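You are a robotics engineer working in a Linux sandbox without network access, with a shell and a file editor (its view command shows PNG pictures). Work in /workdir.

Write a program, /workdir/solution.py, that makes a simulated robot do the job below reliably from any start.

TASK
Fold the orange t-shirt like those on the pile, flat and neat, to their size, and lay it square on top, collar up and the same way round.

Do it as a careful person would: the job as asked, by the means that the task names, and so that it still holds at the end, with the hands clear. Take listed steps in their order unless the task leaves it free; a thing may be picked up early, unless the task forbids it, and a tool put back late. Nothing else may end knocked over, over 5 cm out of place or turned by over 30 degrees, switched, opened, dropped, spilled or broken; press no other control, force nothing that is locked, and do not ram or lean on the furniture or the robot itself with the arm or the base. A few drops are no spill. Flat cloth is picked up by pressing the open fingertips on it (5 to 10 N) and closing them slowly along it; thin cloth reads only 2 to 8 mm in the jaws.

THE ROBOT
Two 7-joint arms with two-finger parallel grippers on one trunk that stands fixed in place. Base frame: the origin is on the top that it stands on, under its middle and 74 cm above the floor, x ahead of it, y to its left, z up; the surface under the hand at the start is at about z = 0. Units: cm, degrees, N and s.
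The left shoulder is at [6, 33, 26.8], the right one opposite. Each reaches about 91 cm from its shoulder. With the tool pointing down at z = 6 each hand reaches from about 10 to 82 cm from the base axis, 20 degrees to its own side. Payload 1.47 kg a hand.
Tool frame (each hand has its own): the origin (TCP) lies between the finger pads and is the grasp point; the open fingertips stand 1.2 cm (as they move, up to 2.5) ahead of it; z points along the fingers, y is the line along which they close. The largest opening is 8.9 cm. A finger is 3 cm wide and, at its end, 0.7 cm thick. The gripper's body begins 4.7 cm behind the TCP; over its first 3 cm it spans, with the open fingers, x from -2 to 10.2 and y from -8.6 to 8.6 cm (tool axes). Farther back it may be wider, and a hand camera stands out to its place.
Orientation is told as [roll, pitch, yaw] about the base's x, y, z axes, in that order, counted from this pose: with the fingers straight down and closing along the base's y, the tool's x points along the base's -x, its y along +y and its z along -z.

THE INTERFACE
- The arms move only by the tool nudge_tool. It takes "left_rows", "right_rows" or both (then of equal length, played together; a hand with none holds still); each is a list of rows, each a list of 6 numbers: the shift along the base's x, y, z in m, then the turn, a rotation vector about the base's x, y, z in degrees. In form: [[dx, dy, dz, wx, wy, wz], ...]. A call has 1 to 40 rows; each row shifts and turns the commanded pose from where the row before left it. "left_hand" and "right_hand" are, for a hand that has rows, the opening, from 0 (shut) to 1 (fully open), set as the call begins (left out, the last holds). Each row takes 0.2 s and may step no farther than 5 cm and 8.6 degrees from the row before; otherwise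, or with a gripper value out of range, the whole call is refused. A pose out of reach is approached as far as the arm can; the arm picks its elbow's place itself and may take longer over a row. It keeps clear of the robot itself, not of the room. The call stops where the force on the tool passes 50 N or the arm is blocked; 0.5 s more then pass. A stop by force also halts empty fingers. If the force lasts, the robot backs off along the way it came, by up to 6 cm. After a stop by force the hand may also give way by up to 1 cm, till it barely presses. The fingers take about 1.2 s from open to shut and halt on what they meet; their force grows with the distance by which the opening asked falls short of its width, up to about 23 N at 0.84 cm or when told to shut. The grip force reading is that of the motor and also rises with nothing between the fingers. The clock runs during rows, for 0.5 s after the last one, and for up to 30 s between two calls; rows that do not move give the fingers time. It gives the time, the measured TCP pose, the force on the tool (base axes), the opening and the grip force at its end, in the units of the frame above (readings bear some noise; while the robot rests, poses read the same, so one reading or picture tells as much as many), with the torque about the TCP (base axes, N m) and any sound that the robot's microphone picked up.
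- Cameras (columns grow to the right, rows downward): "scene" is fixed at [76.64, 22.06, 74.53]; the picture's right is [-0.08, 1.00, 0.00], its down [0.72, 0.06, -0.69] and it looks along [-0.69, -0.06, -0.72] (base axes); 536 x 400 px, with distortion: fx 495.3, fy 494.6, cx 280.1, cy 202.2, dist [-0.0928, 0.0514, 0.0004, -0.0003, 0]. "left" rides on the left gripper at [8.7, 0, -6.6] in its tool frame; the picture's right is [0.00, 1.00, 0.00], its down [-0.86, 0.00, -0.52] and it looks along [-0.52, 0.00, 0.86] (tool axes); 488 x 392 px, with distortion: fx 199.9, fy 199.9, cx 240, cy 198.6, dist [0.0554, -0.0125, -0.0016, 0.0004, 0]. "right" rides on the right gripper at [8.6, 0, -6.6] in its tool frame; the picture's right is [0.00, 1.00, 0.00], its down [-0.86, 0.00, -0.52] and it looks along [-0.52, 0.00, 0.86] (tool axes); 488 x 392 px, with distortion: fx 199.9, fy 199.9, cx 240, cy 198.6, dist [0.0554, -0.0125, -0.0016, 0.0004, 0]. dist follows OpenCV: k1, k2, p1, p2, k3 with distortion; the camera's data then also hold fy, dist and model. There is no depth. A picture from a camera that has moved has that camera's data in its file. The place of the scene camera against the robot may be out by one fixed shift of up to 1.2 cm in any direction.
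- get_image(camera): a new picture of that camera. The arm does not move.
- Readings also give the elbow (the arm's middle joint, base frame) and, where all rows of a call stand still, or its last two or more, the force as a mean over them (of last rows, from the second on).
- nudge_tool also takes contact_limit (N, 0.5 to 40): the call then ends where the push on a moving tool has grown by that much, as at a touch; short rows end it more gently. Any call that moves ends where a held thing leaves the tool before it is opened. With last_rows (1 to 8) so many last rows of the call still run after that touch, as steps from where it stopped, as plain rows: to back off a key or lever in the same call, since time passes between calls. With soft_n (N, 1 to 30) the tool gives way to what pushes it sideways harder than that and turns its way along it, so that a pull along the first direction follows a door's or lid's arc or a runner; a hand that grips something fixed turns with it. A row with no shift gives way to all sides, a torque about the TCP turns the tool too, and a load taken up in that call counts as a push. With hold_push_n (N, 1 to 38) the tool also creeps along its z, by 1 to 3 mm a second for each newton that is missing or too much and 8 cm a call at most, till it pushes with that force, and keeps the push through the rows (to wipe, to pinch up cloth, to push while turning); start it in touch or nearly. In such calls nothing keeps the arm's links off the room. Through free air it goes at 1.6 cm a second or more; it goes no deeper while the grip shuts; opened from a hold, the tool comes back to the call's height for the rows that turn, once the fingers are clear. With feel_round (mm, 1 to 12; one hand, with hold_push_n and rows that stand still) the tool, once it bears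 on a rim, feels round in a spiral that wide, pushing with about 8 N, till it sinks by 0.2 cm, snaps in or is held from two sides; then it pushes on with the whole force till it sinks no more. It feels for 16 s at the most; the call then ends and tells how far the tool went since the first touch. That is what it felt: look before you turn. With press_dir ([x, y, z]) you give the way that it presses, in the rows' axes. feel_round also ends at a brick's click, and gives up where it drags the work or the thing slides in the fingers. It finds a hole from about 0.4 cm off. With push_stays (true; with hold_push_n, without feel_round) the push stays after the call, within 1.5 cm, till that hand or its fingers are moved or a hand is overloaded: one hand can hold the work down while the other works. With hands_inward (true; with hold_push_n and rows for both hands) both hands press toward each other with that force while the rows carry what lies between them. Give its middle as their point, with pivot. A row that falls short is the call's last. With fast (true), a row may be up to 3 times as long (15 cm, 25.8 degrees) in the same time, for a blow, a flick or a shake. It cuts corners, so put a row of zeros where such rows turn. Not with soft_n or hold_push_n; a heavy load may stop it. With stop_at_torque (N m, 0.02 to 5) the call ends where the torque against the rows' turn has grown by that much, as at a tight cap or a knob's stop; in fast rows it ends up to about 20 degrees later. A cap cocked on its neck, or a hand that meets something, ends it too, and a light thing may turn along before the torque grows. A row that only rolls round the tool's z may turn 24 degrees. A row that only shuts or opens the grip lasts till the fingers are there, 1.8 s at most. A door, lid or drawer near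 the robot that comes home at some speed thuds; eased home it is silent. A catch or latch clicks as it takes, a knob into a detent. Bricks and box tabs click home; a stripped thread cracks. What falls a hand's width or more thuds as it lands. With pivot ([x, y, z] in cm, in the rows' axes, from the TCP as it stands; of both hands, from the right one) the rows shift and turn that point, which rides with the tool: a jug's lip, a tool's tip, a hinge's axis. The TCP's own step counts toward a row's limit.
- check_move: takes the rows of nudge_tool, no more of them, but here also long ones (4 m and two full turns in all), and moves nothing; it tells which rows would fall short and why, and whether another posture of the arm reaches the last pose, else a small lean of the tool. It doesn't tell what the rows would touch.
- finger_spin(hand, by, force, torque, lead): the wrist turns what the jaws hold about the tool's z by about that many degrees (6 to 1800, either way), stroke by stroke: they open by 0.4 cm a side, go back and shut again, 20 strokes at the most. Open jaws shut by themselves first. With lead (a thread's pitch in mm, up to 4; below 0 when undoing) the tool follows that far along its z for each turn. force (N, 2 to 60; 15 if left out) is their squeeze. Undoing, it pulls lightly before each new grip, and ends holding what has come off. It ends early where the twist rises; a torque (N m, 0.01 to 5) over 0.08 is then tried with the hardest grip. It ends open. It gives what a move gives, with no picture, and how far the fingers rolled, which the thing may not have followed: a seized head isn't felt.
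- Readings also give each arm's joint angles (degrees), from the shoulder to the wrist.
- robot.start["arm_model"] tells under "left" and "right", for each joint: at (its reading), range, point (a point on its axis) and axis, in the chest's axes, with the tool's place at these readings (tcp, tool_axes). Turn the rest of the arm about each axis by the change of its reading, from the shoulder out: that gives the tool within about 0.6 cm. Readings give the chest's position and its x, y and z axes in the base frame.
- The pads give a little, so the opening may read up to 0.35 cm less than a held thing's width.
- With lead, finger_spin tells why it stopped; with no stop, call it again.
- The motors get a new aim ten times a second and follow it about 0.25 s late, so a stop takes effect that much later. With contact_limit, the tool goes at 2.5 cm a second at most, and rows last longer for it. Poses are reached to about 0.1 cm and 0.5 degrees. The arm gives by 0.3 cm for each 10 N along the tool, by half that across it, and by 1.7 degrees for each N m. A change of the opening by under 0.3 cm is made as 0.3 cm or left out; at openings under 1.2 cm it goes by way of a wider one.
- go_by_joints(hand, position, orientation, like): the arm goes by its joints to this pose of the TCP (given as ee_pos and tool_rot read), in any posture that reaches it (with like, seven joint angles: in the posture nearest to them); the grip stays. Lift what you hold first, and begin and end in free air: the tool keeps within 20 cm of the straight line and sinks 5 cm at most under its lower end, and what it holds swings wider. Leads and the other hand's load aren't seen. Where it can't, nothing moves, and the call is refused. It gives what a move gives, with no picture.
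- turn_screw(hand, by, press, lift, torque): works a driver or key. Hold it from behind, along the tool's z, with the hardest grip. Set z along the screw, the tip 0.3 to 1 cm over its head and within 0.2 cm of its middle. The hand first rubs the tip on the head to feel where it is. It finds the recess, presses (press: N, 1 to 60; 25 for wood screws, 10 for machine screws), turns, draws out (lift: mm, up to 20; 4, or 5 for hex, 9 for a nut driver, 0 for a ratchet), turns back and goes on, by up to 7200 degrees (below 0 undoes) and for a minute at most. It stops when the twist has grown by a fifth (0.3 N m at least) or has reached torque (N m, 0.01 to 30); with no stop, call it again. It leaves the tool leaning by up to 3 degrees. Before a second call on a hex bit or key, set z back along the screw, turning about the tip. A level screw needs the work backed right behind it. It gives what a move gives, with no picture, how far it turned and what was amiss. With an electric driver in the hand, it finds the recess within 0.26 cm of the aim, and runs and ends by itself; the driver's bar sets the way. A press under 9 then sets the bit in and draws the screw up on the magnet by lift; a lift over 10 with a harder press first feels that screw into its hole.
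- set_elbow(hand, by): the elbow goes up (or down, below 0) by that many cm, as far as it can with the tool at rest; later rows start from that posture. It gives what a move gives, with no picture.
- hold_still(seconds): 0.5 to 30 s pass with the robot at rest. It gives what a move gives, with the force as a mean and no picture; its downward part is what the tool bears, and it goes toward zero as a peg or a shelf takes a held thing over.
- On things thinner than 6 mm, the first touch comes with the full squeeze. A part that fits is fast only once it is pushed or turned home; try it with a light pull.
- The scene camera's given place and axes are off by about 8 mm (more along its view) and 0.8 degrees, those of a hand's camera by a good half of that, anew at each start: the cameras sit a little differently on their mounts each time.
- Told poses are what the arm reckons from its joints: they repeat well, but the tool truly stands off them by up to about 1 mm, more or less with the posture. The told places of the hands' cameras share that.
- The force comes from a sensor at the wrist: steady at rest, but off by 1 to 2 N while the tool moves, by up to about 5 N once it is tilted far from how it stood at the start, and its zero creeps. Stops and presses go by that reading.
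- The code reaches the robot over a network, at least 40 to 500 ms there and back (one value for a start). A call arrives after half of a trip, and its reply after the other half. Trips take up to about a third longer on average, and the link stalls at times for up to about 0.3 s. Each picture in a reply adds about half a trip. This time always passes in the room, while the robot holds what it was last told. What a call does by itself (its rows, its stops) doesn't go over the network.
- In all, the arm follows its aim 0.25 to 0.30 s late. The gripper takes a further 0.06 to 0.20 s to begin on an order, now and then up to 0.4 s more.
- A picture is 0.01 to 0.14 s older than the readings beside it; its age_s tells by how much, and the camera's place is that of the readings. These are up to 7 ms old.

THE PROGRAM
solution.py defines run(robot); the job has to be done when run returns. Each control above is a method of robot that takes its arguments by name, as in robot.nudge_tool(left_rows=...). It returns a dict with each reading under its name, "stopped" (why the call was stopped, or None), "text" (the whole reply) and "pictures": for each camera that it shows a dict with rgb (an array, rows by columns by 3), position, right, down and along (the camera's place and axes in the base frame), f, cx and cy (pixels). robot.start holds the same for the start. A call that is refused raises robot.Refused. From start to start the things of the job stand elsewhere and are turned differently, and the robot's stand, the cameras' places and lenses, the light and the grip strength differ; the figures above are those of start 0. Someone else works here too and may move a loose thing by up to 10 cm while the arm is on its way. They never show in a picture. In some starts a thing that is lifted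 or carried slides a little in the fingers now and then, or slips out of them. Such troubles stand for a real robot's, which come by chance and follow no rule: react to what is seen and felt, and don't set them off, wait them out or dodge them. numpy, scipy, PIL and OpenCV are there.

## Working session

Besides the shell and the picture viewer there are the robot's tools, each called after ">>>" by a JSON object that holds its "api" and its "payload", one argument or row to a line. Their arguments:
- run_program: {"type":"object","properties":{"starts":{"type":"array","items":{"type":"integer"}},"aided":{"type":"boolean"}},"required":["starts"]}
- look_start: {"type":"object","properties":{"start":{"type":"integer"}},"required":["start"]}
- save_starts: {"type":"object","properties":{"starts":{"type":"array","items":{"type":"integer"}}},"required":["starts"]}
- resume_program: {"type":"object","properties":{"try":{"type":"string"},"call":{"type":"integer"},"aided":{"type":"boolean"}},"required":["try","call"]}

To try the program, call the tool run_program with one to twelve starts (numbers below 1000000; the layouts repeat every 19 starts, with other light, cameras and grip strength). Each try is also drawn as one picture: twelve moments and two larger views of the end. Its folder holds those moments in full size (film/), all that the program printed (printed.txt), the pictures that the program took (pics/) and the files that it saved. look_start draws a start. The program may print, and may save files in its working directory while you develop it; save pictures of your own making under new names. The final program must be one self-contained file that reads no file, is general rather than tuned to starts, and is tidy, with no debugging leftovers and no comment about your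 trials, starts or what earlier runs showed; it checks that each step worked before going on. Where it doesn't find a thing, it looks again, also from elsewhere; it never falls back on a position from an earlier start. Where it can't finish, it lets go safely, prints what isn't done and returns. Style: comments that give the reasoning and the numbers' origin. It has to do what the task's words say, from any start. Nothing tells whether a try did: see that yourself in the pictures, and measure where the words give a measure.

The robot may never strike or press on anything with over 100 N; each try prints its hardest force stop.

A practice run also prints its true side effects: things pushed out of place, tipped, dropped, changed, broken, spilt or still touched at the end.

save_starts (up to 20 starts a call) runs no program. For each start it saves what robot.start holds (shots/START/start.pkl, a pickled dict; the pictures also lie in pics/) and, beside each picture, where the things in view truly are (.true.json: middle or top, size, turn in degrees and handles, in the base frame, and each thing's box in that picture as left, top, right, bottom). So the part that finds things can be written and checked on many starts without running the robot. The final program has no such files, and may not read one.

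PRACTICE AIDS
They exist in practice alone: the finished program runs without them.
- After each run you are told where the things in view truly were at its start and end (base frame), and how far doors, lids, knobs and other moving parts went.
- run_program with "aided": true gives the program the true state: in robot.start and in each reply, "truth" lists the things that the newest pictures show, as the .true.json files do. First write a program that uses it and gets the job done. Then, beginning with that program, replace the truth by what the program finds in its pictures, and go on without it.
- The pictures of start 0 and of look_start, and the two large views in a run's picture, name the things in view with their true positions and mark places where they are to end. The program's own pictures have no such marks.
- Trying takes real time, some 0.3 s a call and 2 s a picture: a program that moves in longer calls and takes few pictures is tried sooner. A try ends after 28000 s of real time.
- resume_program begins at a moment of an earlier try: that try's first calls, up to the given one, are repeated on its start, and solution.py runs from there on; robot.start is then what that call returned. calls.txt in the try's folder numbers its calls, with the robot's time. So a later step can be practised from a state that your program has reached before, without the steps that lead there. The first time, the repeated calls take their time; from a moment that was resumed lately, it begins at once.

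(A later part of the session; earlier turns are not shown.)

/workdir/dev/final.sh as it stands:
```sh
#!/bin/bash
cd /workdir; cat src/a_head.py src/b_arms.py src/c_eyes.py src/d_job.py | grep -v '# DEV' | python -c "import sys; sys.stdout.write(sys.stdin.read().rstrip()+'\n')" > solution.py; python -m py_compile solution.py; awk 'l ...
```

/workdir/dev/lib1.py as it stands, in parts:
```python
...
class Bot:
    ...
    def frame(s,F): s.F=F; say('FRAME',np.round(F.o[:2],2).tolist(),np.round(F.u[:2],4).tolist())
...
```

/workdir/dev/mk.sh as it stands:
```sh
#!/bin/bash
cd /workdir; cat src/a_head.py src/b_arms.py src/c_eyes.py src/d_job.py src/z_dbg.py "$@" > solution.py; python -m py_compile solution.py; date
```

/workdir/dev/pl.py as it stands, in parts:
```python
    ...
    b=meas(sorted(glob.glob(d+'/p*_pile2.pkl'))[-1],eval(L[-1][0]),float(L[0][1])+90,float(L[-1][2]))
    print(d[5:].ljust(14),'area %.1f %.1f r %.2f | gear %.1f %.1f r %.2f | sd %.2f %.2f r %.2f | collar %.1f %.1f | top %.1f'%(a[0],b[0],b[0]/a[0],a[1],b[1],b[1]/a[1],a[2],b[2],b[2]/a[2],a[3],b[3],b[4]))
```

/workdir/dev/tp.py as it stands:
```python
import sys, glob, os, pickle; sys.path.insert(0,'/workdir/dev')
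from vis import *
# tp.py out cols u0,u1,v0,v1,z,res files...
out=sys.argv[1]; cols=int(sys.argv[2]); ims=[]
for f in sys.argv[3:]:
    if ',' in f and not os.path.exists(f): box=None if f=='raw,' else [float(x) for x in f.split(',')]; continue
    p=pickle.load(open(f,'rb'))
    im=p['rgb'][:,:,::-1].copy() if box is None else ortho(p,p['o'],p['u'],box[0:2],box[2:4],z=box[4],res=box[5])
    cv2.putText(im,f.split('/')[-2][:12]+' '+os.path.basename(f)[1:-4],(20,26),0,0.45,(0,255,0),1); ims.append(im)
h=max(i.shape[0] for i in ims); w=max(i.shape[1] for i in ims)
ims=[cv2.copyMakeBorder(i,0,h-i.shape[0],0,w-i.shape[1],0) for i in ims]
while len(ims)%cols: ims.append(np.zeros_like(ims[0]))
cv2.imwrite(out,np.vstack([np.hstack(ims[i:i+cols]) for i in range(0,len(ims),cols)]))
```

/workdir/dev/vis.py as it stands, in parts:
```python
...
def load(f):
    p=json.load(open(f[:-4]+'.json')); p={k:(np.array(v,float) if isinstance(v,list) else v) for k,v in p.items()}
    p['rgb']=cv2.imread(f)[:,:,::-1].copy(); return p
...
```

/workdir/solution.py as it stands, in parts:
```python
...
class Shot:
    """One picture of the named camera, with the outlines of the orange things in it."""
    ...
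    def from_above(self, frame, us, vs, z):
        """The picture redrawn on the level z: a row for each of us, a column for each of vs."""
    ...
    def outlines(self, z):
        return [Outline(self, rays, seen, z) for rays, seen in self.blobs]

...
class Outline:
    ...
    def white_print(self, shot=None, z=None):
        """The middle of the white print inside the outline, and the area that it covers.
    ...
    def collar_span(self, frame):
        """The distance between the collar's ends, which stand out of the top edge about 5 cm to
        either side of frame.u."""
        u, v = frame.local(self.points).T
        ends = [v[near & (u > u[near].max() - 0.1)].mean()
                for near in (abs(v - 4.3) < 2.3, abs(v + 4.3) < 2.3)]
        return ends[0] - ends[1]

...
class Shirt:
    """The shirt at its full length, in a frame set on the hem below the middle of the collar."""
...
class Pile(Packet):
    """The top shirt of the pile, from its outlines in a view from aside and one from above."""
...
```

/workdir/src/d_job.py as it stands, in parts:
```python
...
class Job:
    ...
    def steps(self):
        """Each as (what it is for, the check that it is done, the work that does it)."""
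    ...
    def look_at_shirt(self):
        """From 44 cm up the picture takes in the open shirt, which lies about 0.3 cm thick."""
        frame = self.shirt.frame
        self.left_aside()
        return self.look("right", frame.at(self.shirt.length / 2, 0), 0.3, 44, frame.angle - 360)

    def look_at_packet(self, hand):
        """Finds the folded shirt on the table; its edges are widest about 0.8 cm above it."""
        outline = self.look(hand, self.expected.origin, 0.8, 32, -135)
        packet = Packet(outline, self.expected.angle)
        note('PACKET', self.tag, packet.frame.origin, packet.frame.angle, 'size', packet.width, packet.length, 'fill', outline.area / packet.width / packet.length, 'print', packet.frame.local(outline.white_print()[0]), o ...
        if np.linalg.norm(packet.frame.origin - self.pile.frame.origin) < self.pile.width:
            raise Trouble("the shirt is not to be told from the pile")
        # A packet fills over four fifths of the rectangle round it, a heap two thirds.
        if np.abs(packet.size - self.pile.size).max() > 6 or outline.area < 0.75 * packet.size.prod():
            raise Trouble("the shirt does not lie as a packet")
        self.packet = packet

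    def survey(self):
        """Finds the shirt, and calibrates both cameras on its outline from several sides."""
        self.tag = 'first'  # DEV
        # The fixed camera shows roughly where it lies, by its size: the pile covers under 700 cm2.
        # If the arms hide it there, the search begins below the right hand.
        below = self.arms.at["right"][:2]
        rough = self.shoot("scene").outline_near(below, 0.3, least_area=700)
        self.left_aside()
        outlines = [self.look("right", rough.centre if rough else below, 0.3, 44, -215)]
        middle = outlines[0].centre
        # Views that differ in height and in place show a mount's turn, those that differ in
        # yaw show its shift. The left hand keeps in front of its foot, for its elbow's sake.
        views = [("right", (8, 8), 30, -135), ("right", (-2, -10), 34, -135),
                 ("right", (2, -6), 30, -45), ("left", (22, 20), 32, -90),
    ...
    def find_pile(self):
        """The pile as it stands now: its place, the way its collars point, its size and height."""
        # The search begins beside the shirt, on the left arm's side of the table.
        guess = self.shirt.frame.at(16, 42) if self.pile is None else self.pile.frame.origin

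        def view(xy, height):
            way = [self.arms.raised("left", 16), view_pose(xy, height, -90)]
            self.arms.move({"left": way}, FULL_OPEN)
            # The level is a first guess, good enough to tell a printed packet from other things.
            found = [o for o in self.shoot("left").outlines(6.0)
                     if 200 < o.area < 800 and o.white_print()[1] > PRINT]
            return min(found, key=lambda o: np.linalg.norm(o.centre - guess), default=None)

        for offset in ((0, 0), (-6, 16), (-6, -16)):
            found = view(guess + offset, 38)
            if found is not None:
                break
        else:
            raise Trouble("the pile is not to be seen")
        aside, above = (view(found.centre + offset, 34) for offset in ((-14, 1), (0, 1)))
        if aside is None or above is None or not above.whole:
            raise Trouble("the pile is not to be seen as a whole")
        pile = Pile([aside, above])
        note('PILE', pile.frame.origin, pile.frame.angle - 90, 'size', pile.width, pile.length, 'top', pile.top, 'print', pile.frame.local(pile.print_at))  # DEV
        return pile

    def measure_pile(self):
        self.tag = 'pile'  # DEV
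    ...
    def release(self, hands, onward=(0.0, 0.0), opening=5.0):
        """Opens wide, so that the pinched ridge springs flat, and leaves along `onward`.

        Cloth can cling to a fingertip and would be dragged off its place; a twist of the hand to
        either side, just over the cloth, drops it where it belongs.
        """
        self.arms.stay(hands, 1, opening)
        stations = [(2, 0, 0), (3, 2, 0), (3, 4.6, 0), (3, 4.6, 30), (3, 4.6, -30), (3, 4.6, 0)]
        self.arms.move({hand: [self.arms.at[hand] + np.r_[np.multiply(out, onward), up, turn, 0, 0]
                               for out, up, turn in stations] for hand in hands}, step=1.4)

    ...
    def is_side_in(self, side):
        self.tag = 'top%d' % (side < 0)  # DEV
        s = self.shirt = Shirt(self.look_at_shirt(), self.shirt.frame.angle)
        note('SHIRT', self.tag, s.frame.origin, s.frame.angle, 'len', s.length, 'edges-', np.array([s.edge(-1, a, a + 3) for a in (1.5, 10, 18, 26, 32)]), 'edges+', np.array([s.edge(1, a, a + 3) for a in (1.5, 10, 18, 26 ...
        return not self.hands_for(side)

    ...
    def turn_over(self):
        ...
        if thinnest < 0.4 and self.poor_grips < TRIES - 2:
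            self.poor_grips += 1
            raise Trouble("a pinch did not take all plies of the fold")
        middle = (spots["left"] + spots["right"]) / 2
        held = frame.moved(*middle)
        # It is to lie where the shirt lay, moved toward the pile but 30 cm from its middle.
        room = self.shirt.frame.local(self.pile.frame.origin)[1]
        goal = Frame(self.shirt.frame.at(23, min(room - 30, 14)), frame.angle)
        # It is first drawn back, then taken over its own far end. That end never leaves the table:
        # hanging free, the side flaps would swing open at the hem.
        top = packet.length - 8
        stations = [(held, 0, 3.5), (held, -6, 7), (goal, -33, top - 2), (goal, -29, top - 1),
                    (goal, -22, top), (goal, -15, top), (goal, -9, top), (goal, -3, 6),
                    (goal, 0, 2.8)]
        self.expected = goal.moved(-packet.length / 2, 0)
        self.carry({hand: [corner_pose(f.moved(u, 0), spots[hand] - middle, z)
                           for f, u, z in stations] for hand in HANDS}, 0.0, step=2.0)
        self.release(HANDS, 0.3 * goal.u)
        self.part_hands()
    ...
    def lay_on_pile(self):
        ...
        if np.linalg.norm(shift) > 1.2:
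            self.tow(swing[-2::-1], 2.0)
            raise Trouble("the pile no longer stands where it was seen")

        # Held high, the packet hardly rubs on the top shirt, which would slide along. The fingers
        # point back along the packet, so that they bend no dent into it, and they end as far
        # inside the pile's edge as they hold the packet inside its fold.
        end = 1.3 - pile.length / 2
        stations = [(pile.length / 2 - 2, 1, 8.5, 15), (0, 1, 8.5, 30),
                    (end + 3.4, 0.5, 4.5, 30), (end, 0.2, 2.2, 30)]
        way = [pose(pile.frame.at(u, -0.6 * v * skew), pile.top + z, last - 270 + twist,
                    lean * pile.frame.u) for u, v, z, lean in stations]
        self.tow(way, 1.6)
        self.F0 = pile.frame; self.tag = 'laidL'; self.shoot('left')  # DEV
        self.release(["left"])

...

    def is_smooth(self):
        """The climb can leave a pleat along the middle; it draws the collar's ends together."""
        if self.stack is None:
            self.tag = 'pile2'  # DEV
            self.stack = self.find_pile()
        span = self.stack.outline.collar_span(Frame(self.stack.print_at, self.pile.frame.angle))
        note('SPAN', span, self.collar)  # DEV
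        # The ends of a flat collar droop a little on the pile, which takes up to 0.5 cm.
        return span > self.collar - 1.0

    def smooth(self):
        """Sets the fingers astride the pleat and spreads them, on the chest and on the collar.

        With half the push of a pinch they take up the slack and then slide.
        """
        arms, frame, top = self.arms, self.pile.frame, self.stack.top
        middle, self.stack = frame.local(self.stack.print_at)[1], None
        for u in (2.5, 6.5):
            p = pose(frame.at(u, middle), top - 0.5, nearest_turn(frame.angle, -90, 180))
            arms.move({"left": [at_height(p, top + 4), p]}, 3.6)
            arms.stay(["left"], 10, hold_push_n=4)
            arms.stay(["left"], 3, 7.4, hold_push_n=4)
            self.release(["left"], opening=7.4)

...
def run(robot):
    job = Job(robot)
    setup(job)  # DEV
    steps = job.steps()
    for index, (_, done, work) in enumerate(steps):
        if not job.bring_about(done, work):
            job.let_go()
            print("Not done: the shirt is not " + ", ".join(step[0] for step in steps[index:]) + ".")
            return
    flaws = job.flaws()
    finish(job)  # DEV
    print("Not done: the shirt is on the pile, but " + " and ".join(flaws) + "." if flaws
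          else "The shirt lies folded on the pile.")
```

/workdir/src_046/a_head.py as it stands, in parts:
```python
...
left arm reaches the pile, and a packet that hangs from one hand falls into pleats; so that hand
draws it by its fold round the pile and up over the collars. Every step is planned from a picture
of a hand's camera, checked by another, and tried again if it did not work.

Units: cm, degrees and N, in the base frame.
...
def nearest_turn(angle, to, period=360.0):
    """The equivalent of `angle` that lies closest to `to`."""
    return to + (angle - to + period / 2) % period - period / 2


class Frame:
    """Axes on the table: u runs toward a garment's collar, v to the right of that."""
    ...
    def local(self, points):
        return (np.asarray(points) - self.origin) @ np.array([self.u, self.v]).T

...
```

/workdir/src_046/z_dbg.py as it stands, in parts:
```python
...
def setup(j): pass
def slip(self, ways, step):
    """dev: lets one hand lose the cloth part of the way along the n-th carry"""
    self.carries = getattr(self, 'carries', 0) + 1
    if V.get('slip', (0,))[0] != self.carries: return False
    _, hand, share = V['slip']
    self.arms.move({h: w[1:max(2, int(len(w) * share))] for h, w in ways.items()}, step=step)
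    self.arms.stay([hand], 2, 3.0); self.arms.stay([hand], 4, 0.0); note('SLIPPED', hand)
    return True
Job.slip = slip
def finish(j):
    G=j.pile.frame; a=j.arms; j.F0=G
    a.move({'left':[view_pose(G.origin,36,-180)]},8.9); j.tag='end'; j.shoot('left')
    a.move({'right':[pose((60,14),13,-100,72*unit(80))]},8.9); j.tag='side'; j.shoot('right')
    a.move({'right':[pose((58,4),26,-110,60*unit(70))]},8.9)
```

```bash
cd /workdir; python - <<'E'
p='src/d_job.py'; s=open(p).read()
def rep(a,b):
    global s
    assert s.count(a)==1,(s.count(a),a)
    s=s.replace(a,b)
rep('''        if np.abs(packet.size - self.pile.size).max() > 6 or outline.area < 0.75 * packet.size.prod():
''','''        fill = outline.area / packet.size.prod()
        if fill < 0.75 or np.abs(packet.size - self.pile.size).max() > 6:
''')
rep('''        pile = Pile([aside, above])
''','''        pile = Pile([aside, above])  # DEV
''')
rep('''        return pile

    def measure_pile''','''        return Pile([aside, above])

    def measure_pile''')
rep('''        s = self.shirt = Shirt(self.look_at_shirt(), self.shirt.frame.angle)
''','''        self.shirt = Shirt(self.look_at_shirt(), self.shirt.frame.angle)
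        s = self.shirt  # DEV
''')
rep('''            print("Not done: the shirt is not " + ", ".join(step[0] for step in steps[index:]) + ".")
''','''            undone = ", ".join(name for name, _, _ in steps[index:])
            print(f"Not done: the shirt is not {undone}.")
''')
rep('''        # It is first drawn back, then taken over its own far end. That end never leaves the table:
        # hanging free, the side flaps would swing open at the hem.
''','''        # It is first drawn back, then taken over its own far end. That end, some 8 cm of it, never
        # leaves the table: hanging free, the side flaps would swing open at the hem.
''')
rep('''        # The fixed camera shows roughly where it lies, by its size: the pile covers under 700 cm2.
        # If the arms hide it there, the search begins below the right hand.
''','''        # The fixed camera shows roughly where it lies; it covers some 1200 cm2, the pile a third
        # of that. If the arms hide it there, the search begins below the right hand.
''')
rep('''    def is_smooth(self):''','''    # ------------------------------------------------------------ the finish

    def is_smooth(self):''')
rep('''        With half the push of a pinch they take up the slack and then slide.
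''','''        With half the push of a pinch they take up the slack, 3 cm at the most, and then slide.
''')
rep('''        stations = [(2, 0, 0), (3, 2, 0)''','''        # Each as (cm onward, cm up, degrees of twist).
        stations = [(2, 0, 0), (3, 2, 0)''')
rep('''        stations = [(pile.length / 2 - 2, 1, 8.5, 15)''','''        # Each as (u, share of the track to the side, height over the pile, lean).
        stations = [(pile.length / 2 - 2, 1, 8.5, 15)''')
open(p,'w').write(s)
p='src/a_head.py'; s=open(p).read()
rep('''draws it by its fold round the pile and up over the collars. Every step is planned from a picture
of a hand's camera, checked by another, and tried again if it did not work.
''','''draws it by its fold round the pile and up over the collars, and smooths it there if need be.
Every step is planned from a picture of a hand's camera, checked by another, and tried again if it
did not work.
''')
open(p,'w').write(s)
p='src/z_dbg.py'; s=open(p).read()
s=s[:s.index('def slip(')]+s[s.index('def finish'):]
open(p,'w').write(s)
E
dev/final.sh; sed -n 1,40p solution.py; cat runs/047_start236/pics/169_left.json 2>/dev/null | head -c 700; ls runs/047_start236/pics | tail -3
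cat > dev/fin.py <<'E'
# fin.py out.png RUNNO... : the last picture of each try from above, in the pile's frame, with the pile's true box
import sys,glob,json,os,numpy as np,cv2
src=open('/workdir/solution.py').read(); exec(src)
def shot(f):
    P=json.load(open(f[:-4]+'.json')); P['rgb']=cv2.cvtColor(cv2.imread(f),cv2.COLOR_BGR2RGB)
    return Shot('left',P,{'left':np.zeros(6)})
def pile(fs):
    os_=[max((o for o in shot(f).outlines(6.0) if 200<o.area<800),key=lambda o:o.white_print()[1]) for f in fs]
    return Pile(os_)
ims=[]
for n in sys.argv[2:]:
  for d in sorted(glob.glob(f'/workdir/runs/{n}_start*'),key=lambda s:int(s.split('start')[1])):
    fs=sorted(glob.glob(d+'/pics/*_left.png')); name=d.split('start')[1]
    try: p=pile(fs[5:7]); s=pile(fs[-2:])
    except Exception as e: print(name,'no measure',e); continue
    G=p.frame; pts=G.local(s.outline.points); g=np.arange(-14,14,0.1)
    im=np.ascontiguousarray(np.clip(s.outline.shot.from_above(G,-g,g,s.top-1),0,255).astype(np.uint8))
    cv2.rectangle(im,(140-90,140-100),(140+90,140+100),(0,255,255),1)
    cv2.putText(im,f'{name} L{int(name)%19}',(4,14),0,0.5,(0,255,0),1); ims.append(im)
    print(name.rjust(7),'u %.1f %.1f v %.1f %.1f'%(pts[:,0].min(),pts[:,0].max(),pts[:,1].min(),pts[:,1].max()),'turn %.0f'%(nearest_turn(s.frame.angle,G.angle,90)-G.angle),'print',np.round(G.local(s.print_at)-G.local(p.print_at),1),'height %.1f'%(s.top-p.top),'collar %.1f'%s.outline.collar_span(Frame(s.print_at,G.angle)),'fill %.2f'%(s.outline.area/s.size.prod()),'left pics',len(fs))
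while len(ims)%6: ims.append(ims[0]*0)
cv2.imwrite(sys.argv[1],cv2.cvtColor(np.vstack([np.hstack(ims[i:i+6]) for i in range(0,len(ims),6)]),cv2.COLOR_RGB2BGR))
E
python -c "
import numpy as np
r=np.random.default_rng(7); L=list(r.permutation(19))+list(r.permutation(19))+list(r.permutation(19))+list(r.permutation(19))
S=[int(19*r.integers(100,52000)+l) for l in L]
for i in range(0,72,12): print(S[i:i+12])"
```

```text
1048 solution.py
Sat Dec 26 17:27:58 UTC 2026
"""Folds the orange t-shirt to the size of those on the pile and lays it on top of them.

The shirt lies on its face. Both hands fold each side, with its sleeve, over the back, bring the
hem up to the shoulders and turn the packet over like a page, so that its collar shows. Only the
left arm reaches the pile, and a packet that hangs from one hand falls into pleats; so that hand
draws it by its fold round the pile and up over the collars, and smooths it there if need be.
Every step is planned from a picture of a hand's camera, checked by another, and tried again if it
did not work.

Units: cm, degrees and N, in the base frame.
"""
import contextlib
import itertools
from functools import partial

import cv2
import numpy as np
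from scipy.optimize import least_squares
from scipy.spatial import cKDTree
from scipy.spatial.transform import Rotation

HANDS = ("left", "right")
UP = np.array([0.0, 0.0, 1.0])
SHOULDER = {"left": np.array([6.0, 33.0]), "right": np.array([6.0, -33.0])}
FULL_OPEN = 8.9                     # the jaws' largest opening
TIP = 2.5                           # from the TCP to the tips of the shut fingers
LENS = np.array([-8.7, 0.0, 9.1])   # the hand's camera from those tips, upright at yaw 0
EMPTY = 0.09                        # one ply, doubled, reads 0.15 in the jaws; empty jaws read 0
HALF_SPAN = 7.3                     # half the least distance of two hands' fingertips
FOLD_OPENING = 3.6                  # astride a packet's fold: one finger presses 3.2 cm inside it,
FOLD_INSET = 1.4                    # past the rounds of all plies, the other stands 0.4 outside
PRINT = 10.0                        # cm2 of white that mark a shirt's face; its print has 35
ROUND = 24.5                        # half the pile's diagonal, half a packet's width and 2 to spare
TOLERANCE = 2.5                     # the task's, for the size and for the edges
TRIES = 4                           # for each step


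class Trouble(Exception):
    """A step did not go as planned; the job lets go, looks again and may repeat it."""

177_left.png
179_right.json
179_right.png
[718590, 502621, 606317, 861121, 678389, 358132, 636208, 591761, 108604, 60332, 652882, 384159]
[591912, 320453, 224425, 150020, 378178, 806882, 397320, 376067, 569288, 967061, 388687, 583692]
[435280, 598544, 441422, 631035, 541446, 668941, 945375, 150588, 555713, 436105, 354916, 238143]
[53430, 398796, 816575, 97244, 402354, 956277, 940139, 213905, 9384, 664332, 15978, 298137]
[492044, 863822, 93470, 654896, 527521, 131684, 835764, 835236, 477901, 933705, 600327, 893259]
[949142, 563709, 278848, 145332, 556919, 191678, 741692, 916920, 243936, 546546, 50374, 179943]
```

>>> {"api": "run_program", "payload": {
  "starts": [718590,502621,606317,861121,678389,358132,636208,591761,108604,60332,652882,384159]
}}

```text
start 718590: the program ran to its end; ended at 299 s after 169 calls; force stops 0; side effects: none; picture: runs/051_start718590/film.png
truly, at the start (base frame, cm): orange t-shirt middle [33.6, 15.4, 0.2], its own corners (two of the hem, then the upper outer ends) [[59.0, 13.8, 0.2], [39.5, -9.3, 0.3], [11.0, 4.3, 0.3], [40.7, 39.6, 0.3]], the middle of its top edge [19.8, 27.0, 0.2], 100% lying open; folded orange t-shirt middle [63.7, 42.5, 5.1], turned 26.0 degrees; folded orange t-shirt middle [63.8, 43.0, 3.0], turned 27.0 degrees; folded orange t-shirt middle [63.6, 42.1, 1.0], turned 25.0 degrees; hard hat middle [46.7, 87.7, 7.0], turned 125.0 degrees
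truly, at the end (base frame, cm): orange t-shirt middle [63.9, 41.8, 7.3], its own corners (two of the hem, then the upper outer ends) [[54.6, 48.4, 6.7], [63.4, 51.9, 7.0], [59.8, 41.9, 6.9], [67.2, 45.6, 8.0]], the middle of its top edge [60.2, 50.6, 6.8], 28% lying open; folded orange t-shirt middle [63.7, 42.5, 5.1], turned 26.0 degrees; folded orange t-shirt middle [63.8, 43.0, 3.0], turned 27.0 degrees; folded orange t-shirt middle [63.6, 42.1, 1.0], turned 25.0 degrees
The shirt lies folded on the pile.

start 502621: the program ran to its end; ended at 259 s after 152 calls; force stops 0; side effects: none; picture: runs/051_start502621/film.png
truly, at the start (base frame, cm): orange t-shirt middle [31.1, 13.8, 0.2], its own corners (two of the hem, then the upper outer ends) [[56.3, 10.3, 0.2], [35.3, -11.2, 0.3], [7.8, 4.4, 0.3], [39.9, 37.4, 0.3]], the middle of its top edge [18.2, 26.4, 0.2], 100% lying open; folded orange t-shirt middle [64.7, 44.4, 5.1], turned 56.0 degrees; folded orange t-shirt middle [64.1, 44.6, 3.0], turned 57.0 degrees; folded orange t-shirt middle [64.2, 43.8, 1.0], turned 54.0 degrees; hard hat middle [46.7, 87.7, 7.0], turned 125.0 degrees
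truly, at the end (base frame, cm): orange t-shirt middle [65.8, 44.6, 7.2], its own corners (two of the hem, then the upper outer ends) [[56.5, 47.8, 7.0], [61.9, 54.0, 6.8], [61.9, 42.7, 7.0], [66.4, 49.3, 7.3]], the middle of its top edge [57.9, 50.5, 6.3], 28% lying open; folded orange t-shirt middle [64.7, 44.4, 5.1], turned 56.0 degrees; folded orange t-shirt middle [64.1, 44.6, 3.0], turned 57.0 degrees; folded orange t-shirt middle [64.2, 43.8, 1.0], turned 54.0 degrees
Trouble: a pinch did not take all plies of the fold.
The shirt lies folded on the pile.

start 606317: the program ran to its end; ended at 239 s after 137 calls; force stops 0; side effects: none; picture: runs/051_start606317/film.png
truly, at the start (base frame, cm): orange t-shirt middle [34.3, 15.1, 0.2], its own corners (two of the hem, then the upper outer ends) [[59.2, 10.4, 0.2], [37.2, -10.1, 0.3], [10.5, 6.8, 0.3], [44.2, 38.2, 0.3]], the middle of its top edge [22.0, 28.3, 0.2], 100% lying open; folded orange t-shirt middle [65.7, 46.2, 5.1], turned 35.0 degrees; folded orange t-shirt middle [65.5, 46.8, 3.0], turned 37.0 degrees; folded orange t-shirt middle [65.5, 45.9, 1.0], turned 34.0 degrees
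truly, at the end (base frame, cm): orange t-shirt middle [66.8, 45.0, 7.5], its own corners (two of the hem, then the upper outer ends) [[59.8, 50.3, 6.8], [64.4, 53.6, 6.7], [62.1, 45.2, 7.0], [68.5, 49.1, 8.1]], the middle of its top edge [61.3, 54.0, 6.3], 28% lying open; folded orange t-shirt middle [65.7, 46.2, 5.1], turned 35.0 degrees; folded orange t-shirt middle [65.5, 46.8, 3.0], turned 37.0 degrees; folded orange t-shirt middle [65.5, 45.9, 1.0], turned 34.0 degrees
The shirt lies folded on the pile.

start 861121: the program ran to its end; ended at 330 s after 153 calls; force stops 0; side effects: none; picture: runs/051_start861121/film.png
truly, at the start (base frame, cm): orange t-shirt middle [33.3, 15.7, 0.2], its own corners (two of the hem, then the upper outer ends) [[58.6, 13.3, 0.2], [38.5, -9.1, 0.3], [10.4, 5.4, 0.3], [41.1, 39.6, 0.3]], the middle of its top edge [19.9, 27.8, 0.2], 100% lying open; folded orange t-shirt middle [68.1, 40.9, 5.1], turned 26.0 degrees; folded orange t-shirt middle [68.3, 41.4, 3.0], turned 27.0 degrees; folded orange t-shirt middle [68.1, 40.6, 1.0], turned 25.0 degrees
truly, at the end (base frame, cm): orange t-shirt middle [68.4, 40.1, 7.2], its own corners (two of the hem, then the upper outer ends) [[60.0, 47.4, 7.0], [67.1, 50.9, 7.0], [64.6, 38.9, 6.9], [71.4, 42.1, 8.2]], the middle of its top edge [64.7, 48.6, 6.8], 29% lying open; folded orange t-shirt middle [68.1, 40.9, 5.1], turned 26.0 degrees; folded orange t-shirt middle [68.3, 41.4, 3.0], turned 27.0 degrees; folded orange t-shirt middle [68.1, 40.6, 1.0], turned 25.0 degrees
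The shirt lies folded on the pile.

start 678389: the program ran to its end; ended at 267 s after 137 calls; force stops 0; side effects: none; picture: runs/051_start678389/film.png
truly, at the start (base frame, cm): orange t-shirt middle [28.4, 13.5, 0.2], its own corners (two of the hem, then the upper outer ends) [[53.6, 10.2, 0.2], [32.7, -11.5, 0.3], [5.2, 4.0, 0.3], [37.2, 37.1, 0.3]], the middle of its top edge [15.5, 26.1, 0.2], 100% lying open; folded orange t-shirt middle [59.8, 35.0, 5.1], turned 77.0 degrees; folded orange t-shirt middle [59.7, 35.5, 3.0], turned 78.0 degrees; folded orange t-shirt middle [60.1, 34.7, 1.0], turned 75.0 degrees
truly, at the end (base frame, cm): orange t-shirt middle [61.2, 34.7, 7.2], its own corners (two of the hem, then the upper outer ends) [[51.6, 33.4, 7.0], [53.6, 41.5, 6.9], [58.2, 30.4, 7.3], [60.2, 40.1, 7.9]], the middle of its top edge [51.3, 37.9, 6.3], 29% lying open; folded orange t-shirt middle [59.8, 35.0, 5.1], turned 77.0 degrees; folded orange t-shirt middle [59.7, 35.5, 3.0], turned 78.0 degrees; folded orange t-shirt middle [60.1, 34.7, 1.0], turned 75.0 degrees
The shirt lies folded on the pile.

start 358132: the program ran to its end; ended at 283 s after 137 calls; force stops 0; side effects: none; picture: runs/051_start358132/film.png
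truly, at the start (base frame, cm): orange t-shirt middle [30.2, 14.2, 0.2], its own corners (two of the hem, then the upper outer ends) [[55.7, 13.8, 0.2], [37.4, -10.2, 0.3], [8.2, 2.1, 0.3], [36.2, 38.7, 0.3]], the middle of its top edge [15.9, 25.2, 0.2], 100% lying open; folded orange t-shirt middle [66.7, 46.0, 5.1], turned 20.0 degrees; folded orange t-shirt middle [67.0, 46.4, 3.0], turned 21.0 degrees; folded orange t-shirt middle [66.7, 45.6, 1.0], turned 18.0 degrees
truly, at the end (base frame, cm): orange t-shirt middle [66.6, 45.0, 7.3], its own corners (two of the hem, then the upper outer ends) [[59.4, 52.7, 6.9], [66.6, 55.3, 6.9], [61.8, 44.4, 7.0], [69.8, 48.6, 7.7]], the middle of its top edge [63.2, 54.0, 6.9], 27% lying open; folded orange t-shirt middle [66.7, 46.0, 5.1], turned 20.0 degrees; folded orange t-shirt middle [67.0, 46.4, 3.0], turned 21.0 degrees; folded orange t-shirt middle [66.7, 45.6, 1.0], turned 18.0 degrees
The shirt lies folded on the pile.

start 636208: the program ran to its end; ended at 288 s after 137 calls; force stops 0; side effects: none; picture: runs/051_start636208/film.png
truly, at the start (base frame, cm): orange t-shirt middle [33.0, 12.6, 0.2], its own corners (two of the hem, then the upper outer ends) [[58.2, 8.6, 0.2], [36.7, -12.5, 0.3], [9.5, 3.7, 0.3], [42.3, 36.0, 0.3]], the middle of its top edge [20.4, 25.5, 0.2], 100% lying open; folded orange t-shirt middle [65.0, 47.5, 5.1], turned 55.0 degrees; folded orange t-shirt middle [64.4, 47.7, 3.0], turned 57.0 degrees; folded orange t-shirt middle [64.5, 46.9, 1.0], turned 54.0 degrees
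truly, at the end (base frame, cm): orange t-shirt middle [66.2, 46.7, 7.3], its own corners (two of the hem, then the upper outer ends) [[57.2, 47.8, 6.8], [61.4, 55.2, 6.7], [61.6, 44.3, 7.1], [66.9, 51.1, 7.4]], the middle of its top edge [58.0, 53.8, 6.3], 30% lying open; folded orange t-shirt middle [65.0, 47.5, 5.1], turned 55.0 degrees; folded orange t-shirt middle [64.4, 47.7, 3.0], turned 57.0 degrees; folded orange t-shirt middle [64.5, 46.9, 1.0], turned 54.0 degrees
The shirt lies folded on the pile.

start 591761: the program ran to its end; ended at 233 s after 137 calls; force stops 0; side effects: none; picture: runs/051_start591761/film.png
truly, at the start (base frame, cm): orange t-shirt middle [28.9, 14.2, 0.2], its own corners (two of the hem, then the upper outer ends) [[54.3, 12.2, 0.2], [34.5, -10.6, 0.3], [6.2, 3.4, 0.3], [36.3, 38.2, 0.3]], the middle of its top edge [15.3, 26.0, 0.2], 100% lying open; folded orange t-shirt middle [63.3, 38.9, 5.1], turned 14.0 degrees; folded orange t-shirt middle [63.7, 39.1, 3.0], turned 15.0 degrees; folded orange t-shirt middle [63.2, 38.2, 1.0], turned 13.0 degrees
truly, at the end (base frame, cm): orange t-shirt middle [63.4, 37.7, 7.2], its own corners (two of the hem, then the upper outer ends) [[57.5, 45.6, 6.8], [65.0, 47.3, 6.8], [58.3, 39.4, 7.1], [66.8, 41.4, 7.8]], the middle of its top edge [60.7, 47.5, 6.3], 28% lying open; folded orange t-shirt middle [63.3, 38.9, 5.1], turned 14.0 degrees; folded orange t-shirt middle [63.7, 39.1, 3.0], turned 15.0 degrees; folded orange t-shirt middle [63.2, 38.2, 1.0], turned 13.0 degrees
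The shirt lies folded on the pile.

start 108604: the program ran to its end; ended at 256 s after 137 calls; force stops 0; side effects: none; picture: runs/051_start108604/film.png
truly, at the start (base frame, cm): orange t-shirt middle [30.0, 16.0, 0.2], its own corners (two of the hem, then the upper outer ends) [[55.3, 13.5, 0.2], [35.2, -8.9, 0.3], [7.1, 5.6, 0.3], [37.8, 39.8, 0.3]], the middle of its top edge [16.6, 28.0, 0.2], 100% lying open; folded orange t-shirt middle [65.9, 45.1, 5.1], turned 34.0 degrees; folded orange t-shirt middle [65.8, 45.6, 3.0], turned 35.0 degrees; folded orange t-shirt middle [65.8, 44.8, 1.0], turned 33.0 degrees
truly, at the end (base frame, cm): orange t-shirt middle [65.9, 44.6, 7.2], its own corners (two of the hem, then the upper outer ends) [[57.8, 50.5, 7.0], [64.8, 55.0, 6.9], [61.3, 43.6, 7.0], [68.2, 48.5, 8.2]], the middle of its top edge [60.2, 52.8, 6.5], 28% lying open; folded orange t-shirt middle [65.9, 45.1, 5.1], turned 34.0 degrees; folded orange t-shirt middle [65.8, 45.6, 3.0], turned 35.0 degrees; folded orange t-shirt middle [65.8, 44.8, 1.0], turned 33.0 degrees
The shirt lies folded on the pile.

start 60332: the program ran to its end; ended at 232 s after 136 calls; force stops 0; side effects: none; picture: runs/051_start60332/film.png
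truly, at the start (base frame, cm): orange t-shirt middle [31.2, 16.9, 0.2], its own corners (two of the hem, then the upper outer ends) [[56.6, 17.8, 0.2], [39.6, -7.1, 0.3], [9.9, 3.6, 0.3], [35.9, 41.6, 0.3]], the middle of its top edge [16.3, 27.1, 0.2], 100% lying open; folded orange t-shirt middle [63.0, 44.6, 5.1], turned 65.0 degrees; folded orange t-shirt middle [62.4, 44.7, 3.0], turned 66.0 degrees; folded orange t-shirt middle [62.7, 44.0, 1.0], turned 64.0 degrees
truly, at the end (base frame, cm): orange t-shirt middle [63.7, 44.8, 7.2], its own corners (two of the hem, then the upper outer ends) [[54.3, 45.1, 7.1], [57.3, 52.0, 6.9], [59.0, 42.4, 7.1], [63.2, 49.1, 7.3]], the middle of its top edge [55.5, 50.5, 6.4], 29% lying open; folded orange t-shirt middle [63.0, 44.6, 5.1], turned 65.0 degrees; folded orange t-shirt middle [62.4, 44.7, 3.0], turned 66.0 degrees; folded orange t-shirt middle [62.7, 44.0, 1.0], turned 64.0 degrees
The shirt lies folded on the pile.

start 652882: the program ran to its end; ended at 245 s after 137 calls; force stops 0; side effects: none; picture: runs/051_start652882/film.png
truly, at the start (base frame, cm): orange t-shirt middle [30.1, 12.8, 0.2], its own corners (two of the hem, then the upper outer ends) [[54.5, 5.7, 0.2], [30.6, -12.6, 0.3], [5.7, 6.9, 0.3], [42.3, 34.9, 0.3]], the middle of its top edge [19.2, 27.1, 0.2], 100% lying open; folded orange t-shirt middle [59.7, 40.7, 5.1], turned 19.0 degrees; folded orange t-shirt middle [60.0, 41.0, 3.0], turned 20.0 degrees; folded orange t-shirt middle [59.7, 40.2, 1.0], turned 17.0 degrees; hard hat middle [43.1, 84.2, 7.0], turned 125.0 degrees
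truly, at the end (base frame, cm): orange t-shirt middle [59.9, 39.5, 7.3], its own corners (two of the hem, then the upper outer ends) [[52.8, 46.4, 7.1], [60.9, 49.7, 6.8], [54.7, 40.8, 7.0], [62.4, 42.0, 7.9]], the middle of its top edge [56.4, 49.0, 6.3], 29% lying open; folded orange t-shirt middle [59.7, 40.7, 5.1], turned 19.0 degrees; folded orange t-shirt middle [60.0, 41.0, 3.0], turned 20.0 degrees; folded orange t-shirt middle [59.7, 40.2, 1.0], turned 17.0 degrees
The shirt lies folded on the pile.

start 384159: the program ran to its end; ended at 239 s after 136 calls; force stops 0; side effects: none; picture: runs/051_start384159/film.png
truly, at the start (base frame, cm): orange t-shirt middle [30.7, 16.1, 0.2], its own corners (two of the hem, then the upper outer ends) [[56.1, 15.1, 0.2], [37.3, -8.4, 0.3], [8.5, 4.5, 0.3], [37.2, 40.4, 0.3]], the middle of its top edge [16.7, 27.4, 0.2], 100% lying open; folded orange t-shirt middle [60.5, 44.2, 5.1], turned 53.0 degrees; folded orange t-shirt middle [60.0, 44.5, 3.0], turned 54.0 degrees; folded orange t-shirt middle [60.1, 43.7, 1.0], turned 52.0 degrees
truly, at the end (base frame, cm): orange t-shirt middle [61.1, 43.5, 7.2], its own corners (two of the hem, then the upper outer ends) [[51.5, 45.5, 6.9], [57.0, 53.4, 6.7], [56.3, 41.7, 7.1], [61.3, 48.7, 7.4]], the middle of its top edge [53.1, 49.6, 6.3], 29% lying open; folded orange t-shirt middle [60.6, 44.2, 5.1], turned 53.0 degrees; folded orange t-shirt middle [60.0, 44.5, 3.0], turned 54.0 degrees; folded orange t-shirt middle [60.1, 43.7, 1.0], turned 52.0 degrees
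The shirt lies folded on the pile.
```

```bash
cd /workdir; cp solution.py final_051.py; python dev/fin.py tmp/b.png 051
```

```text
  60332 u -9.9 10.6 v -8.7 10.3 turn -3 print [0.5 0.8] height 2.3 collar 9.3 fill 0.87 left pics 20
 108604 u -9.8 10.9 v -9.3 8.8 turn -1 print [ 0.4 -0.6] height 2.4 collar 9.2 fill 0.90 left pics 20
 358132 u -9.9 9.8 v -9.2 7.8 turn 2 print [ 0.  -0.7] height 3.0 collar 9.1 fill 0.89 left pics 20
 384159 u -10.4 10.3 v -9.4 9.1 turn -1 print [ 0.3 -0.6] height 2.2 collar 9.3 fill 0.89 left pics 20
 502621 u -10.3 10.5 v -8.2 10.0 turn -6 print [0.4 0.2] height 2.6 collar 9.2 fill 0.90 left pics 21
 591761 u -10.6 9.9 v -9.4 8.6 turn 0 print [ 0.2 -0.5] height 2.7 collar 9.6 fill 0.89 left pics 20
 606317 u -10.8 9.8 v -8.6 9.5 turn -3 print [0.4 0.2] height 2.9 collar 9.5 fill 0.90 left pics 20
 636208 u -10.4 10.2 v -9.3 9.2 turn -1 print [0.8 0.3] height 2.6 collar 9.5 fill 0.88 left pics 20
 652882 u -10.5 10.1 v -9.4 8.8 turn 0 print [ 0.2 -0.2] height 2.6 collar 9.6 fill 0.90 left pics 20
 678389 u -10.6 9.8 v -8.7 8.9 turn -3 print [ 0.1 -0.2] height 2.2 collar 9.8 fill 0.91 left pics 20
 718590 u -9.6 10.1 v -9.2 8.9 turn -1 print [ 0.6 -0.1] height 2.9 collar 9.1 fill 0.88 left pics 26
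 861121 u -9.9 9.8 v -9.0 8.8 turn 1 print [-0.1 -0.4] height 2.7 collar 9.5 fill 0.91 left pics 23
```

View /workdir/tmp/b.png

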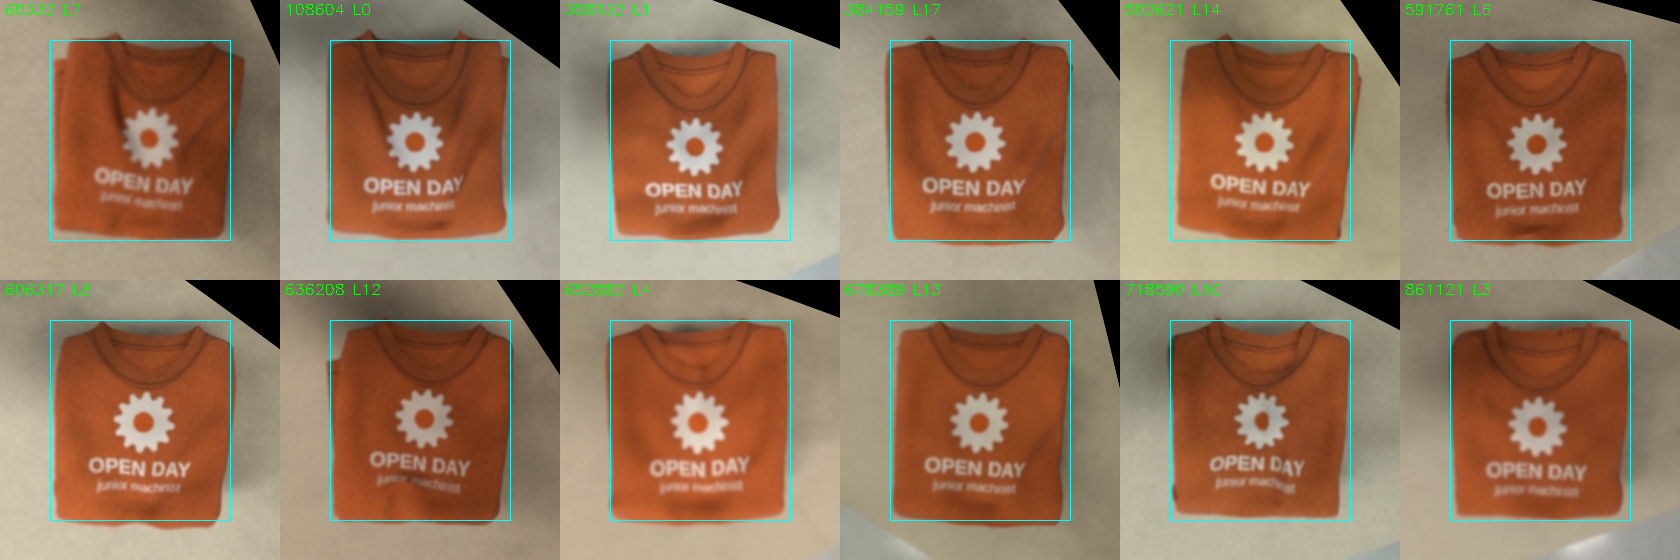

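View /workdir/runs/051_start718590/film.png

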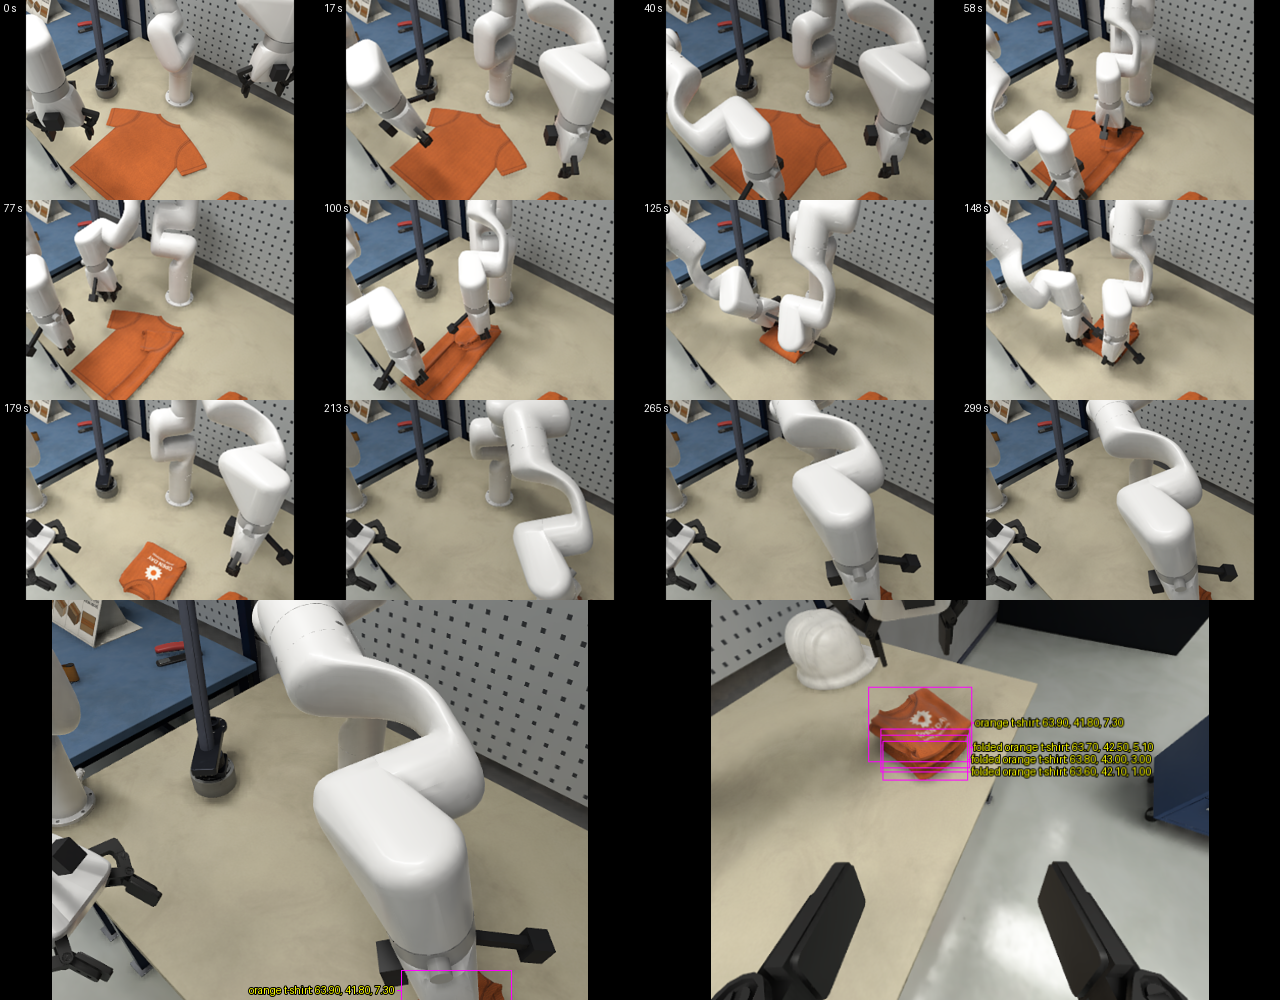

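```bash
cd /workdir; ls runs/051_start718590/film; python - <<'E'
import cv2,glob,numpy as np
rows=[]
for d,idx in (('718590',(-8,-7,-5,-4,-2,-1)),('861121',(-5,-4,-2,-1)),('60332',(-2,-1))):
    fs=sorted(glob.glob(f'/workdir/runs/051_start{d}/pics/*_left.png'))
    for i in idx:
        im=cv2.imread(fs[i]); x=230 if i%3==1 else 110
        im=im[10:260,x:x+250].copy(); cv2.putText(im,d+' '+fs[i][-12:-9],(3,14),0,0.5,(0,255,0),1); rows.append(im)
cv2.imwrite('/workdir/tmp/c.png',np.vstack([np.hstack(rows[:6]),np.hstack(rows[6:])]))
E
```

```text
00_0s.png
01_17s.png
02_40s.png
03_58s.png
04_77s.png
05_100s.png
06_125s.png
07_148s.png
08_179s.png
09_213s.png
10_265s.png
11_299s.png
```

View /workdir/tmp/c.png

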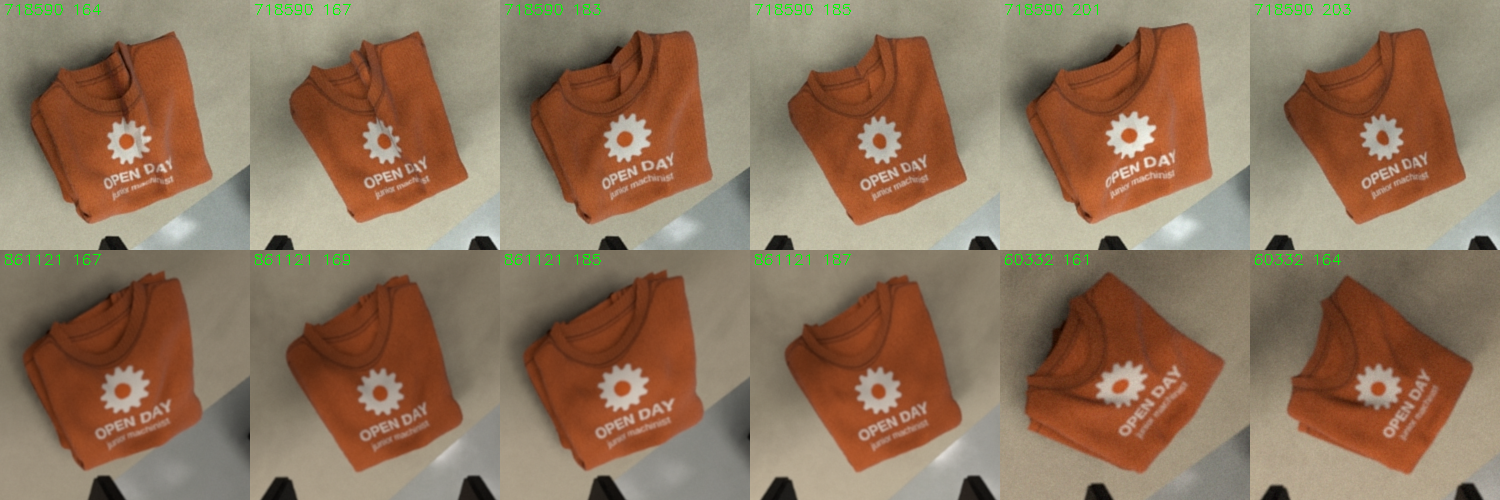

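```bash
cd /workdir; tail -3 runs/051_start60332/calls.txt; cat > tmp/sp.py <<'E'
import types
def run(robot):
    j=Job(robot); a=j.arms
    G=j.F0=Frame(O,ANG+90); j.pile=types.SimpleNamespace(frame=G,top=6); j.collar=9.8
    j.is_smooth()
    for k in range(ROUNDS):
        j.smooth(); j.is_smooth()
O=(63.0,44.6); ANG=65; ROUNDS=2
E
dev/mk.sh tmp/sp.py
```

```text
134 229.7 s get_image
135 232.1 s nudge_tool
136 232.1 s get_image
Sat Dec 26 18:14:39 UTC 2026
```

>>> {"api": "resume_program", "payload": {
  "try": "051_start60332",
  "call": 136,
  "aided": true
}}

```text
start 60332: the program ran to its end; ended at 304 s after 38 calls; force stops 0; side effects: none; picture: runs/052_start60332/film.png
truly, at the start (base frame, cm): orange t-shirt middle [31.2, 16.9, 0.2], its own corners (two of the hem, then the upper outer ends) [[56.6, 17.8, 0.2], [39.6, -7.1, 0.3], [9.9, 3.6, 0.3], [35.9, 41.6, 0.3]], the middle of its top edge [16.3, 27.1, 0.2], 100% lying open; folded orange t-shirt middle [63.0, 44.6, 5.1], turned 65.0 degrees; folded orange t-shirt middle [62.4, 44.7, 3.0], turned 66.0 degrees; folded orange t-shirt middle [62.7, 44.0, 1.0], turned 64.0 degrees
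truly, at the end (base frame, cm): orange t-shirt middle [63.6, 44.7, 7.2], its own corners (two of the hem, then the upper outer ends) [[54.2, 44.9, 7.1], [57.3, 52.0, 6.9], [59.1, 42.4, 7.0], [63.1, 49.2, 7.4]], the middle of its top edge [55.3, 50.4, 6.4], 29% lying open; folded orange t-shirt middle [63.0, 44.6, 5.1], turned 65.0 degrees; folded orange t-shirt middle [62.4, 44.7, 3.0], turned 66.0 degrees; folded orange t-shirt middle [62.7, 44.0, 1.0], turned 64.0 degrees
```

```bash
cd /workdir; cp final_051.py solution.py; d=$(ls -d runs/052_*); python dev/tp.py tmp/b.png 4 -15,15,-15,15,7.5,0.08 $(ls $d/p*_pile2.pkl | awk 'NR%3==0'); grep -E '^(SPAN|PILE)' $d/log.txt; python - <<'E'
import pickle,glob
for f in sorted(glob.glob('/workdir/runs/052_*/p*_pile2.pkl'))[2::3]:
    T=pickle.load(open(f,'rb'))['truth']; print([t for t in T if t['name']=='orange t-shirt'][0])
E
```

```text
PILE [62.49, 45.06] 63.69 size 18.91 20.42 top 8.23 print [-1.75, 0.23]
SPAN 9.32 9.8
PILE [62.49, 45.08] 63.42 size 19.12 20.45 top 8.14 print [-1.57, 0.08]
SPAN 9.81 9.8
PILE [62.37, 45.03] 63.23 size 19.15 20.52 top 8.03 print [-1.57, -0.14]
SPAN 9.79 9.8
{'name': 'orange t-shirt', 'centre': [63.7, 44.8, 7.2], 'corners': [[75.0, 47.8, 7.2], [60.2, 57.2, 8.2], [52.1, 40.0, 6.7], [67.6, 34.0, 8.1]], 'top_z': 9.3, 'own_corners': [[54.3, 45.1, 7.1], [57.3, 52.0, 6.9], [59.0, 42.4, 7.1], [63.2, 49.1, 7.3]], 'lies_open': 0.29, 'neck': [55.5, 50.5, 6.4]}
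{'name': 'orange t-shirt', 'centre': [63.7, 44.8, 7.2], 'corners': [[75.0, 47.8, 7.2], [60.3, 57.4, 7.9], [52.1, 39.8, 6.5], [67.7, 34.0, 8.0]], 'top_z': 9.2, 'own_corners': [[54.2, 44.9, 7.1], [57.3, 52.0, 6.9], [59.1, 42.4, 7.1], [63.1, 49.2, 7.4]], 'lies_open': 0.29, 'neck': [55.3, 50.5, 6.4]}
{'name': 'orange t-shirt', 'centre': [63.6, 44.7, 7.2], 'corners': [[75.0, 47.8, 7.3], [60.2, 57.3, 8.1], [51.5, 41.9, 7.4], [67.7, 33.9, 7.8]], 'top_z': 9.2, 'own_corners': [[54.2, 44.9, 7.1], [57.3, 52.0, 6.9], [59.1, 42.4, 7.0], [63.1, 49.2, 7.4]], 'lies_open': 0.29, 'neck': [55.3, 50.4, 6.4]}
```

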